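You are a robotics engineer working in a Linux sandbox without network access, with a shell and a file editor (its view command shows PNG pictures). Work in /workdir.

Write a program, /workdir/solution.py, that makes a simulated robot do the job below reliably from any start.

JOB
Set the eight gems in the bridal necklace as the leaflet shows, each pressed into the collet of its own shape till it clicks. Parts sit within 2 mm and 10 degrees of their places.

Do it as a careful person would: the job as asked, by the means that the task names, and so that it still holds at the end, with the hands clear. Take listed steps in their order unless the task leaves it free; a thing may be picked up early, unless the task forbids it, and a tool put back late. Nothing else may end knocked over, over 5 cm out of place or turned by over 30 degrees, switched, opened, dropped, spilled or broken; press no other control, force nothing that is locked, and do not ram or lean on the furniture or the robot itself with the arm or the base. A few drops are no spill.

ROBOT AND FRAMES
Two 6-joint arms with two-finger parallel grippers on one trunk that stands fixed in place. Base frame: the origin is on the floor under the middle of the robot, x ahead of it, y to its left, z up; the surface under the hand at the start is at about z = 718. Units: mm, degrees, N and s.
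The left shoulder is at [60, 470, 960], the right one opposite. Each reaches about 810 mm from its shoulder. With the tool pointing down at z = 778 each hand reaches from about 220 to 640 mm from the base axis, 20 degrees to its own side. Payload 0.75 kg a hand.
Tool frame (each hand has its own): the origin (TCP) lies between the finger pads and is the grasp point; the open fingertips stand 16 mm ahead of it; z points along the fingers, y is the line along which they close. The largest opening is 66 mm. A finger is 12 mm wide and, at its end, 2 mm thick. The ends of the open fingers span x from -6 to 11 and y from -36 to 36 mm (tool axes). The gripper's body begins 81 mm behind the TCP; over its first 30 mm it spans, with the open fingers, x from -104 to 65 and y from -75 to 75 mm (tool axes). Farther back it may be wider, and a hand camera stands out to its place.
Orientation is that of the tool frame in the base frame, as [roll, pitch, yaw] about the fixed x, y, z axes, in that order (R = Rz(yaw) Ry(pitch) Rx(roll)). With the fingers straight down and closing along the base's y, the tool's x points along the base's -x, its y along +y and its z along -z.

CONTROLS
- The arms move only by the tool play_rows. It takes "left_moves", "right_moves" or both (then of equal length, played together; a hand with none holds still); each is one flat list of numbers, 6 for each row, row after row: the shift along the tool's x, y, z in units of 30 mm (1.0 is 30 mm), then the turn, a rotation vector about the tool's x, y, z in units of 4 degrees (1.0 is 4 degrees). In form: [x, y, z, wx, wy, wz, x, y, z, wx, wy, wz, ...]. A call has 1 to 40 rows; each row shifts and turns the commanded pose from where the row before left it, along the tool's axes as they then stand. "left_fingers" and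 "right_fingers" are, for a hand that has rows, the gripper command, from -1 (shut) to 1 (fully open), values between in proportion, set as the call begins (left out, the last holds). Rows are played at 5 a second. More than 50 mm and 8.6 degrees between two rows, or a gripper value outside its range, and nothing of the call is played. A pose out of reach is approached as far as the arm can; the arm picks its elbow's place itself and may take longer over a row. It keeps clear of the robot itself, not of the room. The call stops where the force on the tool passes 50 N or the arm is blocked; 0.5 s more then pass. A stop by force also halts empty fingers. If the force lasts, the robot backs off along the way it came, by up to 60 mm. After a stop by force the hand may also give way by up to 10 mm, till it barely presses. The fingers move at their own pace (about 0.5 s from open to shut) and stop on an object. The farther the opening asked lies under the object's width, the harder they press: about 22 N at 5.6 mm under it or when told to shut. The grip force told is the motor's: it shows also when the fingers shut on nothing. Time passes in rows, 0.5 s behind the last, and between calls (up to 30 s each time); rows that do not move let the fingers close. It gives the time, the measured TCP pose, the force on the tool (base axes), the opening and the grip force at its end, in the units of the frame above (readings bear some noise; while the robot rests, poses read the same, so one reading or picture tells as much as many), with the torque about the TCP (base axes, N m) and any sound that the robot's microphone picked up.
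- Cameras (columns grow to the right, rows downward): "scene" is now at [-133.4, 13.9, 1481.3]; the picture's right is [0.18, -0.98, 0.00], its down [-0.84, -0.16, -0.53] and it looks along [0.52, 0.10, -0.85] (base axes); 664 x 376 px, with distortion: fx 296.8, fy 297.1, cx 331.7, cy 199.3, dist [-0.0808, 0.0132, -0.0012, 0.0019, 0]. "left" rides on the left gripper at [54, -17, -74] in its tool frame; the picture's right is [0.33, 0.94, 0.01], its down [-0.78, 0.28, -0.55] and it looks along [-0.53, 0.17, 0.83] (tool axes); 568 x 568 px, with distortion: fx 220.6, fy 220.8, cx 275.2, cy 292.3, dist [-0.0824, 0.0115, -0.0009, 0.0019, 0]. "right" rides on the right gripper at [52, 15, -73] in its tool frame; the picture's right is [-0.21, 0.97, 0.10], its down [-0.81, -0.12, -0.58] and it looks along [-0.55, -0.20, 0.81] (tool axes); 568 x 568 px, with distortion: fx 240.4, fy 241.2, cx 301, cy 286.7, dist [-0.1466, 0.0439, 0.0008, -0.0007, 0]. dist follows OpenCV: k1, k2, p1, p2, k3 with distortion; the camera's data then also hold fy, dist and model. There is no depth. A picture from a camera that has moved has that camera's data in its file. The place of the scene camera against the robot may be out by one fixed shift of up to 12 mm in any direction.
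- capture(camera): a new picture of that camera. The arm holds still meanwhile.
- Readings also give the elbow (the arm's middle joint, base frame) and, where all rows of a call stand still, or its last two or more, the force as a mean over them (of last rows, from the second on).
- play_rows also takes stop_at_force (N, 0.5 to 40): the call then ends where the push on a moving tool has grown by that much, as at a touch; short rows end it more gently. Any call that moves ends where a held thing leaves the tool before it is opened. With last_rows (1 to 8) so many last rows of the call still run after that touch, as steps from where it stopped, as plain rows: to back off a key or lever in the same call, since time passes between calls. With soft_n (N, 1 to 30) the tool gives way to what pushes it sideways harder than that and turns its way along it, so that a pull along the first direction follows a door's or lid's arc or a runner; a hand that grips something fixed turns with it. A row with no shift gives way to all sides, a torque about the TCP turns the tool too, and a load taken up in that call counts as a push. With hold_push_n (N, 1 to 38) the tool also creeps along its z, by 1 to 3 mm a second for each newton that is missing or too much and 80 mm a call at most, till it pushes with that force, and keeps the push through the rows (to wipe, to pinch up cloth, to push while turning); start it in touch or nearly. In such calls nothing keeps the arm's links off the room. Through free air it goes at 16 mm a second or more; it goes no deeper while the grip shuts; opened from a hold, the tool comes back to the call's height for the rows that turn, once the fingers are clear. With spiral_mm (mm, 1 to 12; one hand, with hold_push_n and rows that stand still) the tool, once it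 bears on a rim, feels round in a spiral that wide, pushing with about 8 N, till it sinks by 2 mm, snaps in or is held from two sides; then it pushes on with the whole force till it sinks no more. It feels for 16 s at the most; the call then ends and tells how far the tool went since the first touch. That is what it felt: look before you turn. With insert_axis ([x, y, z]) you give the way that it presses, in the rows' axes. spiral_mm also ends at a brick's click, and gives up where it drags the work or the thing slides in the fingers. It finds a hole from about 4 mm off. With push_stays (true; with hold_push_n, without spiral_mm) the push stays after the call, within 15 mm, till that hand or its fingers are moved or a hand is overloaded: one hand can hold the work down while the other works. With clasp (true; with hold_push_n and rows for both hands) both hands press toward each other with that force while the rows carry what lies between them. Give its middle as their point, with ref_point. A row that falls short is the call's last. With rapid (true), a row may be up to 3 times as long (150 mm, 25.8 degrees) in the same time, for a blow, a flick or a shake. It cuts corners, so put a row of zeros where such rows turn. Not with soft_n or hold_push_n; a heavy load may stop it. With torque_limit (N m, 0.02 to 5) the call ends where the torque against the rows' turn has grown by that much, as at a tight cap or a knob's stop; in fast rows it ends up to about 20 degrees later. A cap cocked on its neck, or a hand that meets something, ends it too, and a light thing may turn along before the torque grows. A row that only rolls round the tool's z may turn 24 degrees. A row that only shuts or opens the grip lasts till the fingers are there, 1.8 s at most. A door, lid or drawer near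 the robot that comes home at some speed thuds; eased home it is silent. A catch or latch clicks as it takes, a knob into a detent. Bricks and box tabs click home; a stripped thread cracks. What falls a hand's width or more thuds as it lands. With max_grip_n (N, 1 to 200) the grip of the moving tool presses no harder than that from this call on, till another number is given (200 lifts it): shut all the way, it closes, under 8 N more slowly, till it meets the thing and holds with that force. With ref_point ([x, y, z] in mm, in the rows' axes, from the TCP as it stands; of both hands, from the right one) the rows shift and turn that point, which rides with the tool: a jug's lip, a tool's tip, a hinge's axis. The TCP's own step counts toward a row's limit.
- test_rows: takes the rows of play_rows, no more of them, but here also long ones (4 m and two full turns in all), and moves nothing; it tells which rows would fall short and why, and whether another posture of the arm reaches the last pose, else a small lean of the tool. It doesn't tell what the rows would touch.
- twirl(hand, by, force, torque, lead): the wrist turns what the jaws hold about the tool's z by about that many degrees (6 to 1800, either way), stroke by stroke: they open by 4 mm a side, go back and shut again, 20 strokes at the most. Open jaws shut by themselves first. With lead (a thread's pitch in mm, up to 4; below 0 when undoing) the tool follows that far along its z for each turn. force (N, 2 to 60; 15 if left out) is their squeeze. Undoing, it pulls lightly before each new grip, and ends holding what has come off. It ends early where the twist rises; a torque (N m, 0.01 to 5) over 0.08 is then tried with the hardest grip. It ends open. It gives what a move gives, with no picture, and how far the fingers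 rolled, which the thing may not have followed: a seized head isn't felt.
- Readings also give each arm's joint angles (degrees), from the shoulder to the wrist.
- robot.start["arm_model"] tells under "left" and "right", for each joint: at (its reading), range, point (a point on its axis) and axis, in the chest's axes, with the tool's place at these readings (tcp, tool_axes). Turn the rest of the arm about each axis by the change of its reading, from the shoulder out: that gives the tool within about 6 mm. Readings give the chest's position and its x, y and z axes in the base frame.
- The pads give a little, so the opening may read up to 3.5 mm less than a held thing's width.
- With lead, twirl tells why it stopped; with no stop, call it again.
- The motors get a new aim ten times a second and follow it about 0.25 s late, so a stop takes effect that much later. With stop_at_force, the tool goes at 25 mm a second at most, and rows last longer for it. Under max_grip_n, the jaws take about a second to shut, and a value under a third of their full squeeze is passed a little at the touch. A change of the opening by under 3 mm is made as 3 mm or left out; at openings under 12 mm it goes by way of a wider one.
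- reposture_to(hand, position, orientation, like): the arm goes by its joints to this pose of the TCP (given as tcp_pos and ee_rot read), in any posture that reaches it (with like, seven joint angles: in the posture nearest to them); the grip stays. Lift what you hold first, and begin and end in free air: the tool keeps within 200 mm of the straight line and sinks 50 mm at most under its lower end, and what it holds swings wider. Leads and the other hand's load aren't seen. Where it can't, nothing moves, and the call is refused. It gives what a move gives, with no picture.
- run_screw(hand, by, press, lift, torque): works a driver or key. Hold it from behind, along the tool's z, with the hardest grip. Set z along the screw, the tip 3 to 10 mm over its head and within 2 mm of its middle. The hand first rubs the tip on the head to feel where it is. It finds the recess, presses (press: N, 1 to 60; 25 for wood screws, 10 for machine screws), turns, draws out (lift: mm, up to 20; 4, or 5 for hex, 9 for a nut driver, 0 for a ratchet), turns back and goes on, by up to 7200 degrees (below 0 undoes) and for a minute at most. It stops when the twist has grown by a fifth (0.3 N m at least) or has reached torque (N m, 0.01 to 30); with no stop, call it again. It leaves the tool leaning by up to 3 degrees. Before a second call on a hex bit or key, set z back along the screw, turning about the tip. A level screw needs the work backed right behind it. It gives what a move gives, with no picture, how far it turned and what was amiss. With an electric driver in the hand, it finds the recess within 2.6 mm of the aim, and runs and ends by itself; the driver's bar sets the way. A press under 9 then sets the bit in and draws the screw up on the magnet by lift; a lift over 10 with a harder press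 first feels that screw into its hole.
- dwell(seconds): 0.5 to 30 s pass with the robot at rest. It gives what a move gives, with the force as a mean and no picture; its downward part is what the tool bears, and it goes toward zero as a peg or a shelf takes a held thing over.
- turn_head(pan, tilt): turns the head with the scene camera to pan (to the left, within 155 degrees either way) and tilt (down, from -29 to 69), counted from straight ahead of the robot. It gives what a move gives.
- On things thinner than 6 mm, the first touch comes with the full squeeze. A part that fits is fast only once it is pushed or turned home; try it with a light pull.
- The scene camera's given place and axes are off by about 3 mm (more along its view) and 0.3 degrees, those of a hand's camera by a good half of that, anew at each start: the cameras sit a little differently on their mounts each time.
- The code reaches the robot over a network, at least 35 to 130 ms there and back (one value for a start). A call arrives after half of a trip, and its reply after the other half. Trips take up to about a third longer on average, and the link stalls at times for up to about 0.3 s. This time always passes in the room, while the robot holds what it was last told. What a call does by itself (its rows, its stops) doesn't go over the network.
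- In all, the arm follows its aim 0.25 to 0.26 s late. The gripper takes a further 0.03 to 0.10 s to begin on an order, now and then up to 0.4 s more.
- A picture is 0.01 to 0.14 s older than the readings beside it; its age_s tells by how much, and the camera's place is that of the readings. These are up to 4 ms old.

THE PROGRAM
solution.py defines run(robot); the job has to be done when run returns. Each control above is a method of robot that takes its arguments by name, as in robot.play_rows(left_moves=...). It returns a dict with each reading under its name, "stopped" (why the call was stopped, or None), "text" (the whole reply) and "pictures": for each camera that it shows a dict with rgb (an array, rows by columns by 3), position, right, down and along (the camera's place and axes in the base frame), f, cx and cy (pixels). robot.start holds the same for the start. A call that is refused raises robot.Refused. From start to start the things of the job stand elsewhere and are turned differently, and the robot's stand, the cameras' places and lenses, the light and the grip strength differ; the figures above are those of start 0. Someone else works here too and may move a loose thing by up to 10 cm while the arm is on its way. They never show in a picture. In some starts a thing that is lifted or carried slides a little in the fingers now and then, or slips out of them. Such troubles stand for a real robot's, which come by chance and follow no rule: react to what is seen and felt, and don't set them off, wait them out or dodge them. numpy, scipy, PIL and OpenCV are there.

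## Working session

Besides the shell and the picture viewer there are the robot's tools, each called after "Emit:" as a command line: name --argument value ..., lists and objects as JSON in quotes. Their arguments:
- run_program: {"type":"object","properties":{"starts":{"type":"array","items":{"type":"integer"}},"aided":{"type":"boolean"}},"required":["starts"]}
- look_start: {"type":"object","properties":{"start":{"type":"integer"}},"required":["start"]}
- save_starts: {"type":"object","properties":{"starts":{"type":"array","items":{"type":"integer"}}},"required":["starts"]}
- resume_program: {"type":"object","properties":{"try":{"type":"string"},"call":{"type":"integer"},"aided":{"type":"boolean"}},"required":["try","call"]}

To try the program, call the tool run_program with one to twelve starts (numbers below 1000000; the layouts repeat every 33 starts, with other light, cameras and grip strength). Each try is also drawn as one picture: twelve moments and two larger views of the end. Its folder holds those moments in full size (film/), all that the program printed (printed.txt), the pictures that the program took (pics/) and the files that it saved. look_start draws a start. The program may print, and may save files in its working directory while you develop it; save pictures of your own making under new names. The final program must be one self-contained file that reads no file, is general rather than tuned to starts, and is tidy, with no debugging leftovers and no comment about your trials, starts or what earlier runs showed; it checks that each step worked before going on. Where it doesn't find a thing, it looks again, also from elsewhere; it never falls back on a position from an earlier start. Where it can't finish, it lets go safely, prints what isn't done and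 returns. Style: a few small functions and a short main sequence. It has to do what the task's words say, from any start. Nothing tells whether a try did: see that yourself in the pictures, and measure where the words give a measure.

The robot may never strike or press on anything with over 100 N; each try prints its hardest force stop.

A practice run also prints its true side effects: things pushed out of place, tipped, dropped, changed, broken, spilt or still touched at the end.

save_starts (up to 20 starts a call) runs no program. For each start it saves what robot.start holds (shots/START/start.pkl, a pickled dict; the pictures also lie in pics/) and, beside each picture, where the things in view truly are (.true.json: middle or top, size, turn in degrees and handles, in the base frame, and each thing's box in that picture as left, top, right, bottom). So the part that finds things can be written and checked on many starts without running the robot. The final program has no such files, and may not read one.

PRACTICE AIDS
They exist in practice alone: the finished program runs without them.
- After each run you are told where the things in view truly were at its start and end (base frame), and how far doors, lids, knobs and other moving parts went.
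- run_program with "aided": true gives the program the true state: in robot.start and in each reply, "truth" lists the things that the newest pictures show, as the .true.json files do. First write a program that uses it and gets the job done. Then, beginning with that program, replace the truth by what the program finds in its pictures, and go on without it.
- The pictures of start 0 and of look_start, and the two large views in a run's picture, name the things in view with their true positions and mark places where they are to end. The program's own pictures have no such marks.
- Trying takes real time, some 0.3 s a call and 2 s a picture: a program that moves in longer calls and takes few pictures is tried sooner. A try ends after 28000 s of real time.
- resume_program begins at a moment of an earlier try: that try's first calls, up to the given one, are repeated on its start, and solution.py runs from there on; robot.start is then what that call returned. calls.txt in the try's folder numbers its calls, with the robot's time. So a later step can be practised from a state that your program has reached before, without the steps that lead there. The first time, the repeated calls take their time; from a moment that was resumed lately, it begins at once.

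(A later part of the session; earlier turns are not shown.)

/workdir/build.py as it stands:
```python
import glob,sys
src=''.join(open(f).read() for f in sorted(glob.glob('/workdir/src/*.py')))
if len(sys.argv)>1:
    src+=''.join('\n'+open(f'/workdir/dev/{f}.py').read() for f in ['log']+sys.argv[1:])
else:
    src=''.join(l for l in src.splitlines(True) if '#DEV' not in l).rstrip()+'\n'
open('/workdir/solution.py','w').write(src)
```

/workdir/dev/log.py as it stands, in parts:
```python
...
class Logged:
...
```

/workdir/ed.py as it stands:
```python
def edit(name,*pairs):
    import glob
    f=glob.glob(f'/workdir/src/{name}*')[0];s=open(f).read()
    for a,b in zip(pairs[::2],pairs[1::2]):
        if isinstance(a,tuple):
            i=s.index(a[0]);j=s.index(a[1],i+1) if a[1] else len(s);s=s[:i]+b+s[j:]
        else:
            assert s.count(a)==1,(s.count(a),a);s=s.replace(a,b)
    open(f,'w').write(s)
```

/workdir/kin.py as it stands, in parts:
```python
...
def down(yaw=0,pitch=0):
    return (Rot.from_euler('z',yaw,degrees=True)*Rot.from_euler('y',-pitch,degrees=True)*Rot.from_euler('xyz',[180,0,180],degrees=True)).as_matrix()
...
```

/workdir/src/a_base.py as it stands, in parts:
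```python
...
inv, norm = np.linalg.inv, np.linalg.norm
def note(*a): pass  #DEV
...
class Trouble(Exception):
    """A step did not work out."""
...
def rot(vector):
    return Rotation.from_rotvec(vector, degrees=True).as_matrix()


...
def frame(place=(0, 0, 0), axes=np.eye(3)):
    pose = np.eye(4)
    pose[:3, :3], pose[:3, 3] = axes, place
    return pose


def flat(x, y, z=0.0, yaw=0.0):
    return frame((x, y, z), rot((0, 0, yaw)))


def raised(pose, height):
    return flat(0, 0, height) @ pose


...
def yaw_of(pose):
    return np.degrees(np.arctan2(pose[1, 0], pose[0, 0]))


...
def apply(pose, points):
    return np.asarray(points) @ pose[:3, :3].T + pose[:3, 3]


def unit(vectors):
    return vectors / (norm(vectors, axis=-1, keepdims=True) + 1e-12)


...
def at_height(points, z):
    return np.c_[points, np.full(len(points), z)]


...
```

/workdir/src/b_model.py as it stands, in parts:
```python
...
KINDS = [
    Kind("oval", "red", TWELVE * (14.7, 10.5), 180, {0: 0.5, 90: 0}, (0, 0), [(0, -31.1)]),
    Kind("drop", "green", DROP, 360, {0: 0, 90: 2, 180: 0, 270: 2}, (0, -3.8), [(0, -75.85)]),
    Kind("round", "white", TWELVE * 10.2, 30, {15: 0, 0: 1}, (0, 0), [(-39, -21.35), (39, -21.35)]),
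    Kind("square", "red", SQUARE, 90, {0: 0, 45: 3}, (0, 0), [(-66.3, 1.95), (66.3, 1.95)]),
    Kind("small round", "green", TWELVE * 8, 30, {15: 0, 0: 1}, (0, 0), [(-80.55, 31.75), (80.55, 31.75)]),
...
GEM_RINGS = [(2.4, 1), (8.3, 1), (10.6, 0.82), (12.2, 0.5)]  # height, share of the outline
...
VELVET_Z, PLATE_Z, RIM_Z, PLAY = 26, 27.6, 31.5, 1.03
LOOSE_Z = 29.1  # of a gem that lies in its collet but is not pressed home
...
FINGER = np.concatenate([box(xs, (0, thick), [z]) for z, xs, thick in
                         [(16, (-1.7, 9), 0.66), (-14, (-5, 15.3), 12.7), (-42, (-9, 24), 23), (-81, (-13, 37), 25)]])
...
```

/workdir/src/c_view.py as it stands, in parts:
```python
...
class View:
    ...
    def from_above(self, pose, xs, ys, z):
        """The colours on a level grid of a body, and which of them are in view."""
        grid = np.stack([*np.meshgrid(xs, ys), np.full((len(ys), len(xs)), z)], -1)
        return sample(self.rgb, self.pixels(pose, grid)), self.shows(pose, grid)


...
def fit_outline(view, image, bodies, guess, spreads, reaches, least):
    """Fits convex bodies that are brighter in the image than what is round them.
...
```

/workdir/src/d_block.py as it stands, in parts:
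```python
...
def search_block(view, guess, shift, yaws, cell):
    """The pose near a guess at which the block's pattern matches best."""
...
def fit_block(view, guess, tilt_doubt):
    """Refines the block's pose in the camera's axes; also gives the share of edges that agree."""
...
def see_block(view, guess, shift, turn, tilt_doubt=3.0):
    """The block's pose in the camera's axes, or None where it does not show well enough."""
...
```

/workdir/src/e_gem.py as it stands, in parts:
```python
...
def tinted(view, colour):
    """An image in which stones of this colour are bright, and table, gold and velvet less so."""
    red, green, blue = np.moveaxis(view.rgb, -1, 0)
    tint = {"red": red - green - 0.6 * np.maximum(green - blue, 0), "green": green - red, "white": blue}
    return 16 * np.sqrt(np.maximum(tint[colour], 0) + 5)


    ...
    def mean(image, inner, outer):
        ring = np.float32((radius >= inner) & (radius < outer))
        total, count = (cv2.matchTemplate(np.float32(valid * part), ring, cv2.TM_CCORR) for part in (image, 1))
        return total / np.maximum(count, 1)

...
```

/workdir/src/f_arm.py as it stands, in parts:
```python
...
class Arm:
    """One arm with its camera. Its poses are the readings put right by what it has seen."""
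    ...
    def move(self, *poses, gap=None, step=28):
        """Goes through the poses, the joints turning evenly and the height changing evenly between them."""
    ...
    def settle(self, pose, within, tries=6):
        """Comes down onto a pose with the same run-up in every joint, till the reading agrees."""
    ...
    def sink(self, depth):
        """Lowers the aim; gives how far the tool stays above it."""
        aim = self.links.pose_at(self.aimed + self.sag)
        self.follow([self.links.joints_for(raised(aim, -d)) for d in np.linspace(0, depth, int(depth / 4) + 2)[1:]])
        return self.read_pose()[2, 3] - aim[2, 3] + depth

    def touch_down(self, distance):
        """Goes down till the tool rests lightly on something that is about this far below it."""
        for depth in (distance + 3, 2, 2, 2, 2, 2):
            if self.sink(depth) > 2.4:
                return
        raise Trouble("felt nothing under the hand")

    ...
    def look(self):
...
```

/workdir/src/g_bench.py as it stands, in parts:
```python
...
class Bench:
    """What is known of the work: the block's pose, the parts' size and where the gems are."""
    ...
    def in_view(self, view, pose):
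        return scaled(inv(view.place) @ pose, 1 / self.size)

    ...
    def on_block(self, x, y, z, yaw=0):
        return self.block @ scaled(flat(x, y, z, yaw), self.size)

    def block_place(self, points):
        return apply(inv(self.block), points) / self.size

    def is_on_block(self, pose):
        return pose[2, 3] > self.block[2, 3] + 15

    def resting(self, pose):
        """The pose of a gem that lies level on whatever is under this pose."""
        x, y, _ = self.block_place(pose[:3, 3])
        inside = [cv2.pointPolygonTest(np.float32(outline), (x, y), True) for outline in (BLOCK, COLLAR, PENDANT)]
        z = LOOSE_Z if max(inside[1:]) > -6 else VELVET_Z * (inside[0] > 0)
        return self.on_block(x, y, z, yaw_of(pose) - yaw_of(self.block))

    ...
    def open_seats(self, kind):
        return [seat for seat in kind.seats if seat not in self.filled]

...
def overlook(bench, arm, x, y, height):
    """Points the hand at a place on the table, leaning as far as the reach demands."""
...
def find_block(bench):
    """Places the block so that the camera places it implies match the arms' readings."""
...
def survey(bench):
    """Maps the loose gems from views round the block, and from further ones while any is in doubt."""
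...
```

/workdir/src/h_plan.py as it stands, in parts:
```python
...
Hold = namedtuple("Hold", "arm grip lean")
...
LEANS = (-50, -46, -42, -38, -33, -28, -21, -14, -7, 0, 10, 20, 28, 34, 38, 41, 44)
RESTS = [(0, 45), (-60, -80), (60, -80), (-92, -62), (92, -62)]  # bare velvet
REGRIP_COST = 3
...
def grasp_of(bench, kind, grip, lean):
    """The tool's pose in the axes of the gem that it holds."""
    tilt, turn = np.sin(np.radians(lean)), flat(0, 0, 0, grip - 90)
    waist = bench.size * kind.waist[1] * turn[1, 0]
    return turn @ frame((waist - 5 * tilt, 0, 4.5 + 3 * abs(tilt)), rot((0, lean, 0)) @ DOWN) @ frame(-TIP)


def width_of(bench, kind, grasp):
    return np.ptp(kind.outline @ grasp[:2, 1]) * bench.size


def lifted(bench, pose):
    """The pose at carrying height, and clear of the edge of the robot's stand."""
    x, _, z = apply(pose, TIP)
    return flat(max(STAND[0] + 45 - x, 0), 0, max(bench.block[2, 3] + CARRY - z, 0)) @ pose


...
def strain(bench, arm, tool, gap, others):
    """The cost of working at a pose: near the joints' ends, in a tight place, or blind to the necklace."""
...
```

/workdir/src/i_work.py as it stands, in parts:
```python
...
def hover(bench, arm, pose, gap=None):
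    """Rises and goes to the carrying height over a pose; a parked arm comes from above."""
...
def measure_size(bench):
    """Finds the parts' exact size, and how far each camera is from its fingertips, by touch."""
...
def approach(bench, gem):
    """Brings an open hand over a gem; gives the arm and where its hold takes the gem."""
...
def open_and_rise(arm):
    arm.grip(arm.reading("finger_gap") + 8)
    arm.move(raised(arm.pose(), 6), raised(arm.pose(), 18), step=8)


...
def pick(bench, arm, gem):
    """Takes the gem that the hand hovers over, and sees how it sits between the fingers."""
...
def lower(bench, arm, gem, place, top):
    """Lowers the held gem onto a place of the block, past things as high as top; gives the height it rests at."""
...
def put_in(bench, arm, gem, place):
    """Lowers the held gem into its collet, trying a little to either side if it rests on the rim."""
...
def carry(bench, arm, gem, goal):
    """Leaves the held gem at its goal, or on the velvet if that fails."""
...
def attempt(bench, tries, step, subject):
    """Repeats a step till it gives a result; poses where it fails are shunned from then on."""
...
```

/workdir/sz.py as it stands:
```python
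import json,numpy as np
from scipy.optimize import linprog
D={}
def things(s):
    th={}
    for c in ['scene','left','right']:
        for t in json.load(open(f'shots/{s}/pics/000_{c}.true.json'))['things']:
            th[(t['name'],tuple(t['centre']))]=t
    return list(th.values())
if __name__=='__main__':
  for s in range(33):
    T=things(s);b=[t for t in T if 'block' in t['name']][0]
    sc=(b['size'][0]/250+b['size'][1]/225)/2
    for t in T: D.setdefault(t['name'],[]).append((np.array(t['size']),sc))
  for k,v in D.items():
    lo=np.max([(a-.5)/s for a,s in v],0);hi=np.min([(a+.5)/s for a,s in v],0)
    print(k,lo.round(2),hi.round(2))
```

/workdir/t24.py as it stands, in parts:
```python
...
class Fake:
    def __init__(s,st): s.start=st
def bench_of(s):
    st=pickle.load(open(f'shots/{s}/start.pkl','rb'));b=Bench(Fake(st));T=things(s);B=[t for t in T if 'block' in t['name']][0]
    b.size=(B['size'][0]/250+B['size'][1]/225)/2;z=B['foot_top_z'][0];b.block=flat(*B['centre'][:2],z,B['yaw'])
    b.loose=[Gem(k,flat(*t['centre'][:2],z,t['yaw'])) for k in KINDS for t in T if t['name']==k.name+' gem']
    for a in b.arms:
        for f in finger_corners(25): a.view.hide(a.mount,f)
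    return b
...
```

View /workdir/pics/m1.png

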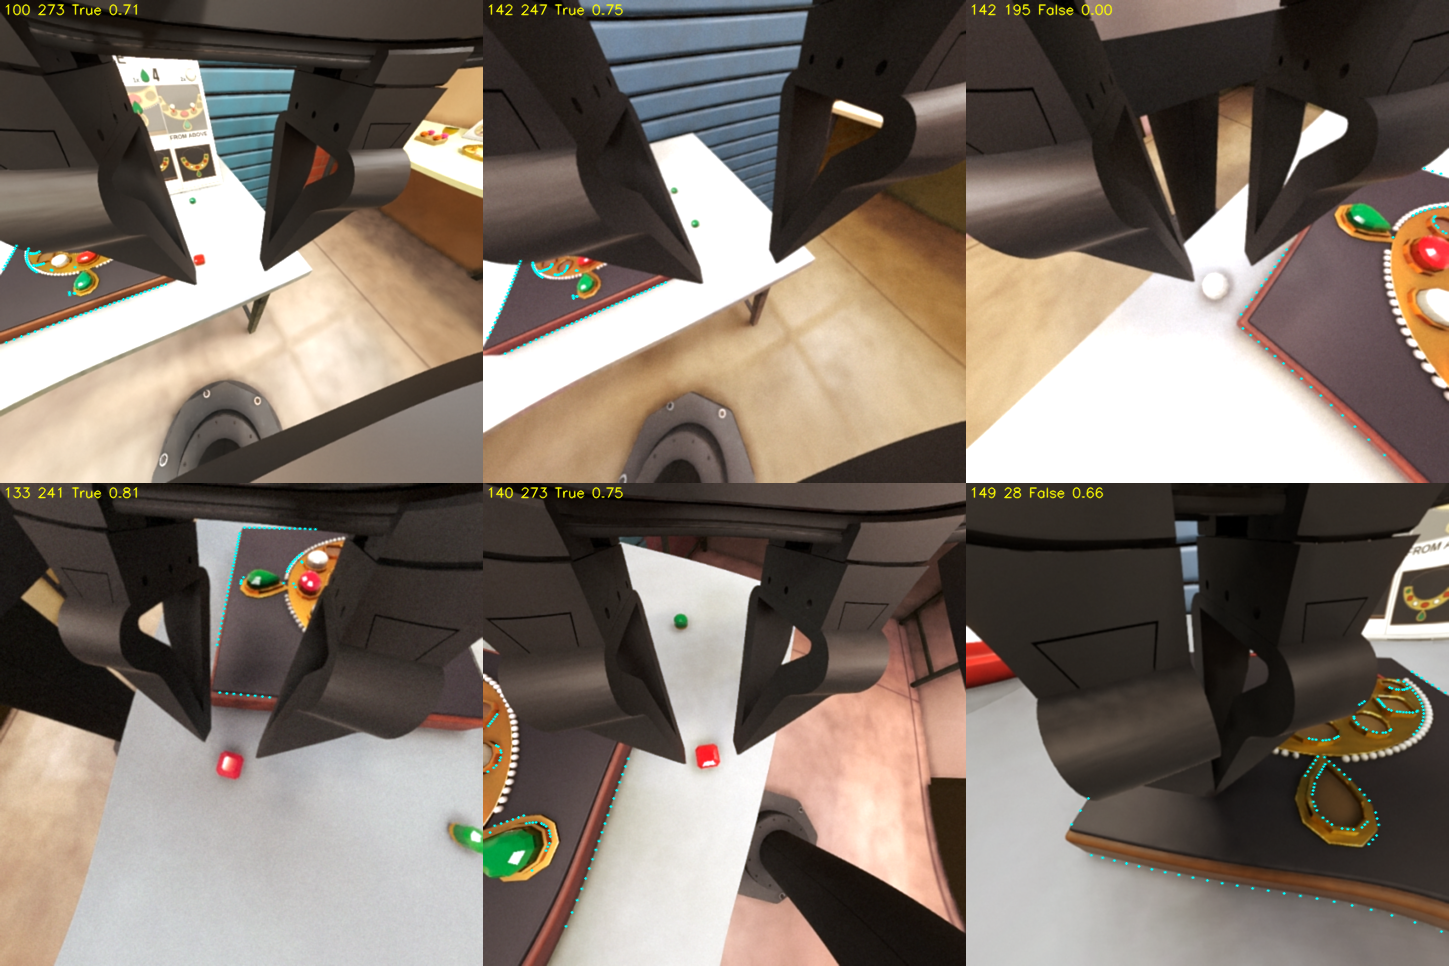

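```bash
cd /workdir && export OMP_NUM_THREADS=1 && python - <<'E'
from ed import edit
edit('d_', ('def see_block',None), '''def see_block(view, guess, shift, turn, tilt_doubt=3.0):
    """The block's pose in the camera's axes, or None where it does not show well enough."""
    def fit_from(start):
        pose, agreeing = fit_block(view, start, tilt_doubt)
        wrong_height = abs(inv(pose)[2, 3] - inv(guess)[2, 3]) > 3 + 18 * tilt_doubt
        return pose, agreeing - 0.25 * wrong_height

    fits = [fit_from(guess)]
    for wide, enough in ((False, 0.8), (True, 0.68)):
        if max(fit[1] for fit in fits) > enough:
            break
        start = search_block(view, guess, shift, range(-turn, turn + 1, 6), 3) if wide else guess
        fits.append(fit_from(search_block(view, start, 15, (-3, 0, 3), 1.5)))
        fits.append(fit_from(fits[-1][0]))
    pose, agreeing = max(fits, key=lambda fit: fit[1])
    view.agreeing = agreeing  #DEV
    return pose if agreeing > 0.68 else None


''')
edit('b_', ('# repeat: the turn','DROP ='), '''# repeat: the turn after which the gem looks the same; grips: the directions across which the fingers
# can hold it, each with a cost (the first is also the axis to tip it about); waist: the middle of its
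# widest part; seats: its collets; tilt: 0 if it lies upright, 90 on its edge, 180 upside down.
Kind = namedtuple("Kind", "name colour outline repeat grips waist seats tilt", defaults=[0])

''', '{0: 0, 90: 2, 180: 0, 270: 2}', '{90: 2, 0: 0, 180: 0, 270: 2}',
'TIP = np.array', '''KNUCKLE = np.array([-11, 18, -9])
TIP = np.array''',
('def gem_corners',None), '''def hinge(kind):
    return rot((0, 0, next(iter(kind.grips))))[:, 0]


def gem_corners(kind):
    middle = 0.58 * kind.outline.mean(0)
    corners = np.concatenate([at_height(middle + (kind.outline - middle) * share, z) for z, share in GEM_RINGS])
    if kind.tilt:
        corners = (np.r_[corners, at_height(kind.outline * BACK, 0)] - (0, 0, WAIST_Z)) @ rot(-kind.tilt * hinge(kind))
        corners[:, 2] -= corners[:, 2].min()
    return corners


def tipped(kind, tilt):
    """The same kind of gem, lying on another face."""
    kind = next(upright for upright in KINDS if upright.name == kind.name)
    if not tilt:
        return kind
    grip = next(iter(kind.grips))
    return kind._replace(tilt=tilt, grips={grip: 0, grip + 180: 0}, repeat=360 if tilt == 90 else kind.repeat)


def tipping(kind):
    """The turn that takes a gem from its table onto its edge, or from its edge onto its back."""
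    half = np.ptp(gem_corners(tipped(kind, 90))[:, 2]) / 2
    before, after = (half, WAIST_Z) if kind.tilt == 90 else (GEM_RINGS[-1][0] - WAIST_Z, half)
    return frame((0, 0, after), rot(-86 * hinge(kind))) @ flat(0, 0, -before)


def finger_corners(gap, corners=FINGER):
    return [(corners + (0, gap / 2, 0)) * (1, side, 1) for side in (1, -1)]


''', 'BLOCK = np', '''WAIST_Z, BACK = 5.4, 0.92  # the middle of a gem's straight sides; its gilt back's share of the outline
BLOCK = np''')
edit('f_', 'def __init__(self, robot, side):', 'def __init__(self, robot, side, sounds):',
'        self.clicked = False\n', '        self.sounds = sounds  # what the collets were heard to do since the last gem was set\n',
('        self.clicked |=','    def send'), '''        self.sounds += re.findall("snap|click|pop", " ".join(re.findall("heard:(.*)", reply["text"])))
        return reply

    @property
    def clicked(self):
        return bool(self.sounds) and self.sounds[-1] != "pop"

''')
edit('g_', '        self.arms = [Arm(robot, "left"), Arm(robot, "right")]', '''        self.sounds = []
        self.arms = [Arm(robot, side, self.sounds) for side in ("left", "right")]''')
edit('h_', ('# A goal is where','LEANS'), '''# A goal is where a hold puts the gem: to "set" it, or on the velvet to "rest" or "tip" it and take it anew.
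Goal = namedtuple("Goal", "cost place purpose")

''', 'np.ptp(kind.outline @ grasp[:2, 1])', 'np.ptp(gem_corners(kind) @ grasp[:3, 1])',
('    fingers = [np.linspace','    heights ='), '''    finger = np.r_[np.linspace(FINGER[:-4], FINGER[4:], 7).reshape(-1, 3), np.linspace(FINGER[1], KNUCKLE, 7)]
    body = arm.body()
    points = apply(tool, np.concatenate([body, *finger_corners(gap, finger), [TIP]]))
''',
('def best_turn',None), '''def best_turn(bench, kind, hold, pose, tip, others):
    """The least cost of a hold on a gem at a pose, and the turn by the gem's symmetry that gives it."""
    grasp = grasp_of(bench, kind, hold.grip, hold.lean)
    gap = width_of(bench, kind, grasp) + 9
    awkward = (hold.lean / (30 if hold.lean > 0 else 22)) ** 2 + kind.grips[hold.grip]
    return min((awkward + strain(bench, hold.arm, pose @ flat(0, 0, 0, turn) @ tip @ grasp, gap, others), turn)
               for turn in range(0, 360, kind.repeat))


def plan(bench, gem, by_way_of_velvet=False):
    """The cheapest way to take a gem toward a collet: its cost, the hold, the turn to take it at, the goal."""
    kind, others = gem.kind, bench.others(gem)
    holds = [Hold(*hold) for hold in itertools.product(bench.arms, kind.grips, LEANS)]
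    rests = [(*rest, VELVET_Z, yaw) for rest in RESTS for yaw in range(0, kind.repeat, 30)]

    def costs(pose, tip=np.eye(4)):
        near = [other for other in others if norm(other.pose[:2, 3] - pose[:2, 3]) < 110]
        return [best_turn(bench, kind, hold, pose, tip, near) for hold in holds]

    def improved(goals, table, place, purpose, onward=0):
        *place, yaw = place
        return [min(goal, Goal(cost + onward, (*place, yaw + turn), purpose), key=lambda goal: goal.cost)
                for goal, (cost, turn) in zip(goals, table)]

    def cheapest(table, goals):
        return min(((cost + goal.cost, hold, turn, goal) for hold, (cost, turn), goal in zip(holds, table, goals)),
                   key=lambda way: way[0])

    taking = costs(gem.pose)
    goals = nowhere = [Goal(np.inf, None, None)] * len(holds)
    if kind.tilt:
        ends, tip, purpose = rests, tipping(kind), "tip"
    else:
        ends, tip, purpose = [(*seat, PLATE_Z, 0) for seat in bench.open_seats(kind)], np.eye(4), "set"
    for place in ends:
        goals = improved(goals, costs(bench.on_block(*place), tip), place, purpose)
    if by_way_of_velvet or cheapest(taking, goals)[0] > REGRIP_COST:
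        tables = {place: costs(bench.on_block(*place)) for place in rests}
        for last in (False, True):
            onward = {place: REGRIP_COST + cheapest(table, goals)[0] for place, table in tables.items()}
            goals = nowhere if last and by_way_of_velvet else goals
            for place, table in tables.items():
                goals = improved(goals, table, place, "rest", onward[place])
    return cheapest(taking, goals)


''')
edit('i_', ('def lower','def put_down'), '''def lower(bench, arm, gem, place, top):
    """Lowers the held gem onto a place of the block, past things as high as top; gives where it comes to rest."""
    for height, within in ((top + 9, 2), (top + 4.5, (0.7, 0.7, 1.5))):
        bench.look(arm)
        arm.settle(bench.on_block(*place[:2], height, place[3]) @ gem.grasp, within)
    arm.sink(height - place[2] + 1.5)
    bench.look(arm)
    if not arm.holds():
        raise Trouble(f"the {gem.kind.name} gem has slipped out")
    d = inv(bench.on_block(*place)) @ arm.pose() @ inv(gem.grasp); y = unit(gem.grasp[:2, 1])  #DEV
    note("   down", arm.robot.n, gem.kind.name[:2], arm.side[0], place[2], np.array([d[:2, 3] @ (y[1], -y[0]), d[:2, 3] @ y, d[2, 3]]).round(1), round(yaw_of(d)), arm.clicked)  #DEV
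    return bench.block_place((arm.pose() @ inv(gem.grasp))[:3, 3])


''', ('def put_in','def carry'), '''def put_in(bench, arm, gem, place):
    """Lowers the held gem into its collet, and again if it is seen to have come down beside it."""
    hover(bench, arm, bench.on_block(*place) @ gem.grasp)
    for _ in range(3):
        *spot, height = lower(bench, arm, gem, place, RIM_Z)
        if height < (LOOSE_Z + RIM_Z) / 2 or arm.clicked:
            return
        if norm(np.subtract(spot, place[:2])) < 0.8:
            break
    raise Trouble(f"the {gem.kind.name} gem does not go into its collet")


''', 'put_in if goal.seat else', 'put_in if goal.purpose == "set" else', 'attempt(bench, 3, touch', 'attempt(bench, 4, touch',
'''    """Leaves the held gem at its goal, or on the velvet if that fails."""
''', '''    """Leaves the held gem at its goal, or on the velvet if that fails."""
    if goal.purpose == "tip":
        gem.kind, gem.grasp = tipped(gem.kind, gem.kind.tilt - 90), tipping(gem.kind) @ gem.grasp
''')
E
cat t24.py; cat dev/common.py | head -30
```

```text
from lib import *
from sz import things
class Fake:
    def __init__(s,st): s.start=st
def bench_of(s):
    st=pickle.load(open(f'shots/{s}/start.pkl','rb'));b=Bench(Fake(st));T=things(s);B=[t for t in T if 'block' in t['name']][0]
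    b.size=(B['size'][0]/250+B['size'][1]/225)/2;z=B['foot_top_z'][0];b.block=flat(*B['centre'][:2],z,B['yaw'])
    b.loose=[Gem(k,flat(*t['centre'][:2],z,t['yaw'])) for k in KINDS for t in T if t['name']==k.name+' gem']
    for a in b.arms:
        for f in finger_corners(25): a.view.hide(a.mount,f)
    return b
if __name__=='__main__':
  for s in map(int,sys.argv[1:]):
    b=bench_of(s);out=[];t=time.time()
    for k in KINDS:
        for i in range(8):
            G=[g for g in b.loose if g.kind is k]
            if not G: break
            g=G[0];c,h,turn,goal=plan(b,g)
            out.append(f"{k.name[:2]}{h.arm.side[0].upper()}{h.lean or ''}"+(f":{c:.0f}" if c>4.5 else '')+('' if goal.seat else '>'))
            if c==np.inf: b.loose.remove(g)
            elif goal.seat: b.filled.append(goal.seat);b.loose.remove(g)
            else: g.pose=b.on_block(*goal.place)
    print(s,f'{time.time()-t:.0f}s',' '.join(out).replace('> ','>'))
DOWN = np.diag([-1., 1, -1])
def up(pose, dz): return flat(0, 0, dz) @ pose
def grasp(grip, tilt, height):
    """tool pose in the gem's axes (mm)"""
    return flat(0, 0, height + 5 * abs(np.sin(np.radians(tilt))), grip - 90) @ frame(axes=rot((0, tilt, 0)) @ DOWN) @ frame(-TIP)
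def truth(robot, name, near):
    return min((t for t in robot.last['truth'] if name in t['name']), key=lambda t: norm(np.array(t['centre'][:2]) - near[:2]))
def say(arm, tag):
    r = arm.reply; extra = [l for l in r['text'].split('\n') if not l.startswith(('left_', 'right_', 'chest', 'head', 'time', 'right joints', 'left joints'))]
    print(arm.robot.n, tag, 't', r['time'], 'p', arm.pose()[:3, 3], 'lag', arm.pose()[:3, 3] - arm.pose_at(arm.told)[:3, 3], 'F', arm.reading('force'), 'gap', arm.reading('finger_gap'), arm.reading('finger_force'), r['stopped'] or '', extra or '')
def land(arm, pose, tol=1.0, tries=3, **kw):
    if not hasattr(arm, 'lag'): arm.lag = np.zeros(3)
    out = unit((pose[:3, 3] - arm.points[1]) * (1, 1, 0)); side = np.cross(out, (0, 0, 1))
    for i in range(tries):
        aim = frame(-arm.lag) @ pose
        arm.move(up(aim, 25), frame(6 * side) @ up(aim, 35), up(aim, 15), aim, step=12, **kw)
        e = arm.pose()[:3, 3] - pose[:3, 3]; arm.lag += e * (1 if norm(e) > 1.5 else .6)
        if norm(e) < tol: break
    print('  land', i, e)
def jac(arm, q):
    p = arm.pose_at(q)[:3, 3]
    return np.array([(arm.pose_at(q + d)[:3, 3] - p) / .01 for d in .01 * np.eye(6)]).T
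def pick0(R, kind, G, s, h=4):
    g = grasp(kind.grips[0], 0, h)
    R.move(up(G @ g, 60), gap=40)
    for dz in (15, 0, 0):
        v = R.look(); lev = scaled(inv(v.read) @ G, 1 / s); pl = min(gem_spots(v, lev, kind.colour, 25)[0], key=norm)
        P, e = fit_gem(v, kind, lev @ flat(*pl), (5, 5, .1, .01, .01, 3), (3, 3, 2, 2, 1.5, 1.3)); G = v.read @ scaled(P, s)
        land(R, up(G @ g, dz))
    v = R.look(); P, e = fit_gem(v, kind, scaled(inv(v.read) @ G, 1 / s), (3, 3, .1, .01, .01, 1))
```

```bash
cd /workdir && export OMP_NUM_THREADS=1 && python - <<'E'
from ed import edit
edit('e_', ('def tinted','    tint ='), '''def tinted(view, kind, level):
    """An image in which such a gem is bright, and the table, gold or velvet round the origin of a level less so."""
    if kind.tilt:
        colours, valid = view.from_above(level, *[np.arange(-24, 25, 2)] * 2, 0)
        return 16 * norm(np.sqrt(view.rgb) - np.sqrt(np.median(colours[valid | ~valid.any()], 0)), axis=-1)
    red, green, blue = np.moveaxis(view.rgb, -1, 0)
''', 'tint[colour]', 'tint[kind.colour]', 'tinted(view, kind.colour), gem', 'tinted(view, kind, level), gem')
edit('i_', ('    seen, agreeing = fit_outline','    d = inv(gem.pose)'), '''    guess = bench.in_view(view, gem.pose)
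    seen, agreeing = fit_outline(view, tinted(view, gem.kind, guess), [gem_corners(gem.kind)], guess,
                                 (3, 3, 0.1, 0.3, 0.3, 12), (6, 4, 3, 2, 2), 0.25)
''', '    arm.clicked = False\n', '', '        bench.filled.append(seat)\n', '        bench.filled.append(seat)\n        bench.sounds.clear()\n')
E
cat > dev/exp8.py <<'E'
def record(bench, arm, gem, tilt):
    v = bench.look(arm)
    with open('data.pkl', 'ab') as f: pickle.dump((v.n, gem.kind.name, tilt, bench.in_view(v, gem.pose), bench.is_on_block(gem.pose), np.packbits(v.free > .5), v.white, bench.in_view(v, bench.block), v.has_block), f)
    T = [t for t in arm.robot.last['truth'] if t['name'] == gem.kind.name + ' gem']
    if T: return min(T, key=lambda t: norm(t['centre'] - gem.pose[:3, 3]))['tilt']
_rng = np.random.default_rng(1)
def views(bench, arm, gem, tilt):
    got = []
    for _ in range(200):
        pose = gem.pose @ grasp_of(bench, gem.kind, _rng.uniform(0, 360), _rng.uniform(-25, 44))
        if strain(bench, arm, lifted(bench, pose), 40, []) < 6:
            hover(bench, arm, pose, 40); got.append(record(bench, arm, gem, tilt))
            if len(got) == 3: break
    note('VIEWS', gem.kind.name, tilt, got)
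    return [g for g in got if g is not None][0]
def tip_once(bench, gem):
    t = gem.kind.tilt
    for _ in range(3):
        arm, goal = approach(bench, gem); pick(bench, arm, gem); carry(bench, arm, gem, goal)
        if gem.kind.tilt != t: return arm
    raise Trouble('no tip')
def to_table(bench, gem, home):
    def opts():
        for hold in map(Hold._make, itertools.product(bench.arms, gem.kind.grips, (-14, 0, 10, 20, 28))):
            a, b = (best_turn(bench, gem.kind._replace(repeat=r), hold, p, np.eye(4), bench.others(gem)) for p, r in ((gem.pose, gem.kind.repeat), (home, 30)))
            yield a[0] + b[0], hold, a[1], Goal(0, (*bench.block_place(home[:3, 3]), yaw_of(home) - yaw_of(bench.block) + b[1]), 'rest')
    global plan
    old = plan; plan = lambda *a: min(opts(), key=lambda o: o[0])
    try: arm, goal = approach(bench, gem)
    finally: plan = old
    pick(bench, arm, gem); hover(bench, arm, bench.on_block(*goal.place) @ gem.grasp); bench.look(arm)
    arm.move(raised(bench.on_block(*goal.place) @ gem.grasp, 8)); arm.touch_down(6)
    gem.pose = bench.resting(arm.pose() @ inv(gem.grasp)); open_and_rise(arm)
    return arm
def _run(robot):
    robot = Logged(robot); bench = Bench(robot); find_block(bench); measure_size(bench); survey(bench)
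    odd = int(robot.start['left_tcp_pos'][0] * 10) % 2
    for i, kind in enumerate(KINDS):
        gem = min((g for g in bench.loose if g.kind is kind), key=lambda g: plan(bench, g)[0]); home = gem.pose
        try:
            gem.kind = tipped(kind, 180)
            if abs(views(bench, tip_once(bench, gem), gem, -90) - 90) > 20: continue
            arm = tip_once(bench, gem); gem.kind = tipped(kind, 180)
            if views(bench, arm, gem, 180) < 160: continue
            views(bench, to_table(bench, gem, home), gem, 180)
            if (i + odd) % 2:
                if abs(views(bench, tip_once(bench, gem), gem, 90) - 90) > 20: continue
                views(bench, to_table(bench, gem, home), gem, 90)
        except Trouble as t: note('TROUBLE', robot.n, str(t)[:100])
    note('SURVEY', robot.n)
    for arm, sign in zip(bench.arms, (1, -1)):
        for ahead in (50, 140, -50, -150):
            overlook(bench, arm, *bench.block[:2, 3] + (ahead, sign * 160), 210); bench.look(arm)
E
python build.py exp8; sed -i 's/a.view.hide/a.field.hide/;s/goal.seat: b.filled.append(goal.seat)/goal.purpose=="set": b.filled.append(goal.place[:2])/;s/if goal.seat else/if goal.purpose=="set" else/' t24.py
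cat > t41.py <<'E'
from t24 import *
for s in map(int,sys.argv[1:]):
    b=bench_of(s);out=[];t=time.time()
    for k in KINDS:
        G=[g for g in b.loose if g.kind is k]
        if not G: continue
        g=G[0];g.kind=tipped(k,180);out.append(k.name[:2])
        for i in range(6):
            c,h,turn,goal=plan(b,g);out.append(f"{h.arm.side[0].upper()}{h.lean}:{c:.0f}{(goal.purpose or ' ')[0]}")
            if c==np.inf: break
            g.pose=b.on_block(*goal.place)
            if goal.purpose=='tip': g.kind=tipped(k,g.kind.tilt-90)
            if not g.kind.tilt: break
        b.loose.remove(g)
    print(s,f'{time.time()-t:.0f}s',' '.join(out))
E
python t41.py 0 10 & python t41.py 1 4; wait
```

```text
1 39s ov R41:11t L38:15t dr L44:6t L38:12t ro L44:6t L38:12t sq R44:8t L-14:16r L38:11t sm L44:7t L38:12t
4 47s ov L44:7t L38:11t dr L-7:13r L38:9t L38:11t ro L44:7t L38:12t sq R44:7t R0:17r L38:12t sm R44:10t L-7:16r L38:12t
0 57s ov L-14:16r L38:9t L38:12t dr R0:13r L38:10t L38:12t ro L44:6t L38:13t sq R0:14r R38:10t R0:16r R38:12t sm R44:6t R0:15r R38:11t
10 50s ov L0:10r R41:7t R41:10t dr L41:9t L10:15r R38:11t ro R41:5t R-7:15r R38:10t sq L41:5t L10:15r R38:11t sm R41:8t R-7:15r R38:10t
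```

Emit:
run_program --starts '[1,2,5,7]' --aided true

```text
start 1: the program ran to its end; ended at 503 s after 249 calls; force stops 0; side effects: none; picture: runs/021_start1/film.png
truly, at the start (base frame, mm): oval gem middle [418.0, -203.0, 725.0], turned -85.0 degrees; drop gem middle [440.0, 291.0, 725.0], turned 79.0 degrees; round gem middle [324.0, 117.0, 725.0], turned 157.0 degrees; round gem middle [519.0, -171.0, 725.0], turned 0.0 degrees; square gem middle [421.0, -64.0, 725.0], turned -89.0 degrees; square gem middle [452.0, 442.0, 725.0], turned -142.0 degrees; small round gem middle [468.0, 351.0, 725.0], turned -26.0 degrees; necklace setting block middle [481.0, 130.0, 735.0], turned -79.0 degrees; leaflet middle [738.0, 76.0, 856.0], turned -80.0 degrees
truly, at the end (base frame, mm): oval gem middle [467.0, -137.0, 725.0], turned -101.0 degrees; drop gem middle [429.0, 272.0, 725.0], turned 105.0 degrees; round gem middle [400.0, 213.0, 752.0], turned -77.0 degrees; round gem middle [519.0, -171.0, 725.0], turned 0.0 degrees; square gem middle [421.0, -64.0, 725.0], turned -89.0 degrees; square gem middle [436.0, 27.0, 756.0], turned -80.0 degrees; small round gem middle [609.0, -64.0, 725.0], turned -47.0 degrees; small round gem middle [387.0, 176.0, 752.0], turned -28.0 degrees; necklace setting block middle [481.0, 129.0, 735.0], turned -79.0 degrees; scrap tray middle [412.0, 630.0, 734.0], turned -64.0 degrees; leaflet middle [738.0, 76.0, 856.0], turned -80.0 degrees

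start 2: the program ran to its end; ended at 918 s after 427 calls; force stops 0; side effects: none; picture: runs/021_start2/film.png
truly, at the start (base frame, mm): oval gem middle [426.0, -324.0, 725.0], turned 20.0 degrees; drop gem middle [306.0, 126.0, 725.0], turned -65.0 degrees; round gem middle [550.0, -156.0, 725.0], turned -164.0 degrees; round gem middle [419.0, -380.0, 725.0], turned -84.0 degrees; square gem middle [500.0, 12.0, 725.0], turned 45.0 degrees; square gem middle [451.0, 72.0, 725.0], turned -131.0 degrees; small round gem middle [267.0, 76.0, 725.0], turned 88.0 degrees; small round gem middle [395.0, 166.0, 725.0], turned 175.0 degrees; necklace setting block middle [364.0, -81.0, 733.0], turned -87.0 degrees; leaflet middle [741.0, -117.0, 855.0], turned -86.0 degrees; scrap tray middle [453.0, 359.0, 733.0], turned -91.0 degrees
truly, at the end (base frame, mm): oval gem middle [295.0, -138.0, 749.0], turned 74.0 degrees; drop gem middle [314.0, 10.0, 749.0], turned 15.0 degrees; round gem middle [550.0, -156.0, 725.0], turned -164.0 degrees; round gem middle [288.0, -28.0, 749.0], turned 35.0 degrees; square gem middle [500.0, 12.0, 725.0], turned 45.0 degrees; square gem middle [313.0, -169.0, 749.0], turned -116.0 degrees; small round gem middle [410.0, -75.0, 749.0], turned 35.0 degrees; small round gem middle [395.0, 166.0, 725.0], turned 175.0 degrees; necklace setting block middle [366.0, -78.0, 733.0], turned -86.0 degrees; scrap tray middle [453.0, 359.0, 733.0], turned -91.0 degrees; knurled dome nut middle [281.0, 695.0, 782.0], turned -59.0 degrees; minute hand middle [298.0, 704.0, 772.0], turned -59.0 degrees; hour hand middle [291.0, 700.0, 764.0], turned -59.0 degrees; knurled ring nut middle [281.0, 695.0, 755.0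], turned -59.0 degrees; stained dial middle [281.0, 695.0, 755.0], turned -59.0 degrees; onyx clock case middle [276.0, 691.0, 750.0], turned -59.0 degrees

start 5: the program ran to its end; ended at 569 s after 261 calls; force stops 0; side effects: none; picture: runs/021_start5/film.png
truly, at the start (base frame, mm): oval gem middle [340.0, 236.0, 732.0], turned 173.0 degrees; drop gem middle [526.0, 90.0, 732.0], turned -141.0 degrees; round gem middle [470.0, -229.0, 732.0], turned 82.0 degrees; round gem middle [478.0, 117.0, 732.0], turned -78.0 degrees; square gem middle [552.0, -70.0, 732.0], turned -26.0 degrees; square gem middle [383.0, -254.0, 732.0], turned -107.0 degrees; small round gem middle [322.0, -276.0, 732.0], turned 95.0 degrees; small round gem middle [254.0, 30.0, 732.0], turned 26.0 degrees; necklace setting block middle [394.0, -62.0, 741.0], turned -87.0 degrees; leaflet middle [727.0, -80.0, 865.0], turned -90.0 degrees
truly, at the end (base frame, mm): oval gem middle [308.0, 287.0, 732.0], turned 176.0 degrees; drop gem middle [526.0, 90.0, 732.0], turned -141.0 degrees; round gem middle [478.0, 117.0, 732.0], turned -78.0 degrees; square gem middle [343.0, -148.0, 756.0], turned -116.0 degrees; small round gem middle [325.0, -119.0, 756.0], turned 103.0 degrees; small round gem middle [254.0, 30.0, 732.0], turned 26.0 degrees; necklace setting block middle [395.0, -60.0, 741.0], turned -86.0 degrees; knurled dome nut middle [300.0, 658.0, 791.0], turned -94.0 degrees; scrap tray middle [474.0, 441.0, 739.0], turned -56.0 degrees; minute hand middle [320.0, 657.0, 781.0], turned -94.0 degrees; hour hand middle [312.0, 658.0, 772.0], turned -94.0 degrees; knurled ring nut middle [300.0, 658.0, 763.0], turned -94.0 degrees; stained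 dial middle [300.0, 658.0, 764.0], turned -94.0 degrees; onyx clock case middle [294.0, 659.0, 758.0], turned -94.0 degrees

start 7: the program ran to its end; ended at 310 s after 140 calls; force stops 0; side effects: none; picture: runs/021_start7/film.png
truly, at the start (base frame, mm): oval gem middle [370.0, 212.0, 734.0], turned -157.0 degrees; drop gem middle [634.0, -398.0, 734.0], turned -122.0 degrees; round gem middle [390.0, -317.0, 734.0], turned -72.0 degrees; round gem middle [566.0, -275.0, 734.0], turned 124.0 degrees; square gem middle [512.0, 162.0, 734.0], turned 102.0 degrees; square gem middle [438.0, 224.0, 734.0], turned -150.0 degrees; small round gem middle [400.0, -387.0, 734.0], turned 92.0 degrees; small round gem middle [482.0, 219.0, 734.0], turned -73.0 degrees; necklace setting block middle [492.0, -53.0, 743.0], turned -82.0 degrees; scrap tray middle [486.0, 379.0, 742.0], turned -113.0 degrees
truly, at the end (base frame, mm): oval gem middle [443.0, -153.0, 760.0], turned 24.0 degrees; drop gem middle [634.0, -398.0, 734.0], turned -122.0 degrees; round gem middle [390.0, -317.0, 734.0], turned -72.0 degrees; round gem middle [566.0, -275.0, 734.0], turned 124.0 degrees; small round gem middle [400.0, -387.0, 734.0], turned 92.0 degrees; necklace setting block middle [492.0, -53.0, 743.0], turned -82.0 degrees; scrap tray middle [486.0, 379.0, 742.0], turned -113.0 degrees; leaflet middle [741.0, 66.0, 859.0], turned -80.0 degrees; onyx clock case middle [433.0, 635.0, 759.0], turned -140.0 degrees
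EXC ValueError('min() iterable argument is empty')
```

```bash
cd /workdir && for s in 1 2 5 7; do echo == $s; grep -E "VIEWS|TROUBLE|Error|plan" runs/021_start$s/o.txt | sed -E 's/ +plan [a-z ]*([0-9]+)\.[0-9] (.)[a-z]* [0-9]+ ([-0-9]+).*/\2\3/;s/VIEWS //' | tr '\n' ';'; echo; done
```

```text
== 1
r38;TROUBLE 47 the oval gem is not where it was;l44;TROUBLE 60 the drop gem was not between the fingers;l44;l44;round -90 [90, 90, 90];l38;l-7;l38;round 180 [0, 0, 0];l44;square -90 [90, 90, 90];l-14;TROUBLE 173 a pose is out of the left arm's reach;l44;small round -90 [90, 90, 90];l38;l38;l38;small round 180 [0, 0, 0];
== 2
r44;oval -90 [90, 90, 90];r0;r38;r0;r38;oval 180 [0, 0, 0];l34;TROUBLE 153 the left arm stopped: it did not get where it was sent;r44;r44;r44;round -90 [90, 90, 90];r0;r38;l38;round 180 [0, 0, 0];l-21;r38;square -90 [90, 90, 90];r-7;r38;r38;square 180 [0, 0, 0];l44;l44;small round -90 [90, 90, 90];r0;r38;r38;small round 180 [0, 0, 0];
== 5
l44;TROUBLE 50 the oval gem is not where it was;l34;TROUBLE 52 a pose is out of the left arm's reach;r44;r44;r44;round -90 [90, 90, 90];r10;r38;l38;r38;TROUBLE 120 a pose is out of the right arm's reach;r44;square -90 [90, 90, 90];r41;r38;square 180 [0, 0, 0];r44;small round -90 [90, 90, 90];r38;r38;small round 180 [0, 0, 0];
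== 7
l34;oval -90 [90, 90, 90];r20;r38;oval 180 [0, 0, 0];    gem = min((g for g in bench.loose if g.kind is kind), key=lambda g: plan(bench, g)[0]); home = gem.pose;ValueError: min() iterable argument is empty;
```

```bash
cd /workdir && export OMP_NUM_THREADS=1 && cat > ctx.sh <<'E'
# ctx.sh RUN N before after
grep -B$3 -A${4:-0} "TROUBLE $2 " runs/*$1/o.txt | tr -s ' ' | sed -E 's/pearls //;s/\] \[.*/]/;s/\[ /[/g' | cut -c1-75 | tr '\n' ';'; echo; echo
E
chmod +x ctx.sh; ./ctx.sh 021_start1 60 11; ./ctx.sh 021_start1 173 9; ./ctx.sh 021_start2 153 12; ./ctx.sh 021_start5 52 5; ./ctx.sh 021_start5 120 9; grep -A9 "plan square 8\|plan square 1" runs/021_start1/o.txt | grep plan; cat fz.py | head -20; grep "  gem " runs/021_start7/o.txt | head -12 | tr -s ' ' | tr '\n' ';'
```

```text
 plan drop 6.4 left 90 44 0 (-92, -62, 26, 300); look 50 left 0.50 ag 0.97 True [-1.2 0.7 1.2]; found 50 1.00 0.95 [0.02 -0.11 -0.02] 1.2; look 52 left 0.39 ag 0.99 True [-0.9 0.3 0.7]; found 52 1.00 0.94 [0.03 0.05 -0.06] -0.1; settle [0.3 1.26 -0.54]; touch -2.4 [-6.5 1.4 15.2]; found 55 0.73 0.96 [1.73 2.8 0.01] 0.3; settle [0.72 0.51 -1.03]; settle [-0.83 0.59 0.34]; grip -32.2 25.2;TROUBLE 60 the drop gem was not between the fingers;

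 look 165 left 0.48 ag 0.90 True [-1.3 3.7 -0.5]; look 167 left 0.54 ag 0.96 True [-1.3 4.7 -1.2]; look 169 left 0.44 ag 0.88 True [-1.3 4.2 -0.7];VIEWS square -90 [90, 90, 90]; plan square 15.8 left 0 -14 0 (-60, -80, 26, 30); look 171 left 0.78 ag 0.89 True [-0.9 3.5 -0.7]; found 171 0.84 0.93 [1.61 5.03 0. ] 2.5; look 173 left 0.72 ag 0.88 True [-0.3 -0.6 0.9]; found 173 0.81 0.93 [-0.97 -0.38 -0.01] 174.8;TROUBLE 173 a pose is out of the left arm's reach;

 look 138 left 1.00 ag 0.48 False [0. 0. 0.]; look 141 left 0.91 ag 0.61 False [0. 0. 0.]; settle [-1.3 -0.14 -1.35]; look 143 left 0.91 ag 0.42 False [0. 0. 0.]; settle [0.39 -0.95 1.54]; settle [1.53 0. -0.77]; settle [-1.41 0.35 -0.87]; settle [0.2 -0.46 3.15]; settle [-1.48 1.48 -2.22]; settle [0.24 0.02 0.22]; look 151 left 0.78 ag 0.50 False [0. 0. 0.]; down 151 dr l 26 [0. 0.5 -1.8] 0 False;TROUBLE 153 the left arm stopped: it did not get where it was sent;

 found 50 0.20 0.00 [4.07 1.75 -0.25] 64.0;TROUBLE 50 the oval gem is not where it was; plan drop 15.9 left 90 34 0 (-60, -80, 26, 90); look 52 left 0.43 ag 0.75 True [-3.2 0.4 1.9]; found 52 1.00 0.97 [1.14 0.54 -0.02] 4.8;TROUBLE 52 a pose is out of the left arm's reach;

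 plan round 11.8 right 15 38 0 (92, -62, 26, 120); look 114 right 0.67 ag 1.00 True [-0.7 -2.2 -0.6]; found 114 0.86 0.65 [-1.66 0.78 0.01] -175.2; plan round 13.2 left 15 38 0 (-60, -80, 26, 30); look 117 left 0.54 ag 0.97 True [-1. 1.1 0.8]; found 117 0.74 0.00 [-0.37 0.76 -0. ] -177.0; plan round 11.7 right 15 38 0 (92, -62, 26, 120); look 120 right 0.67 ag 0.97 True [-0.5 -1.8 -0.1]; found 120 1.00 0.68 [0.35 -0.72 0.02] 176.4;TROUBLE 120 a pose is out of the right arm's reach;

  plan square 15.8 left 0 -14 0 (-60, -80, 26, 30)
  plan small round 6.7 left 15 44 210 (-60, -80, 26, 240)
from lib import *
# fz.py RUN:n,n,n ... : zoomed gem fits
def load(p):
    f=open(p,'rb');L=[]
    while True:
        try: L.append(pickle.load(f))
        except Exception: return L
KD={k.name:k for k in KINDS}
def zoom(v,k,P,S=300,gam=.7,dots=True):
    r=20*v.focal[0]/P[2,3];rgb=255*np.clip(v.rgb/200,0,1)**gam;c=v.pixels(P,np.array([[0,0,6.]]))[0];z=S/2/r
    im=cv2.warpAffine(rgb.astype(np.uint8),np.array([[1/z,0,c[0]-r],[0,1/z,c[1]-r]]),(S,S),flags=cv2.INTER_CUBIC|cv2.WARP_INVERSE_MAP)
    if dots:
      for p in (outline_of(v,P,gem_corners(k),36)[1]-c+r)*z: cv2.circle(im,tuple((p*16).round().astype(int).tolist()),14,(0,0,255),-1,cv2.LINE_AA,4)
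    return im[::-1,::-1].copy()
if __name__=='__main__':
  ims=[]
  for a in sys.argv[1:]:
    d,ns=a.split(':');d=os.path.basename(glob.glob(f'runs/*{d}')[0]);L=readdir(d);F={f[0]:f for f in load(f'runs/{d}/fits.pkl')}
    for n in map(int,ns.split(',')):
        n=max(m for m in F if m<=n);_,name,P,text,mount,white=F[n];v=view_at(L,n);v.rgb=np.float32(L[n][2]['pictures'][v.h]['rgb'])/white
 gem square [509. 156. 734.] -80 [2.48 2.48 1. 5. 0. ]; gem round [ 568. -277. 734.] -67 [1.34 1.59 0.92 4. 0. ]; gem small round [ 405. -390. 734.] -82 [1.26 1.39 0.95 3. 0. ]; gem round [ 394. -320. 734.] -59 [1.15 1.28 0.95 3. 0. ]; gem square [435. 217. 734.] -59 [1.13 1.13 1. 2. 0. ]; gem small round [479. 213. 734.] -76 [1.09 1.09 1. 2. 0. ]; gem oval [367. 204. 734.] 24 [1.07 1.07 1. 2. 0. ]; gem small round [ 630. -397. 734.] -66 [0.83 0.99 0.92 2. 0. ]; gem oval [729. -43. 734.] 4 [0.06 0.45 0.38 2. 0. ]; gem round [725. -45. 734.] -75 [0.06 0.35 0.41 2. 0. ]; gem oval [762. -69. 734.] -84 [0.05 0.26 0.45 1. 0. ]; gem square [553. 21. 761.] -40 [ 0.02 0.39 0.55 3. 26. ];
```

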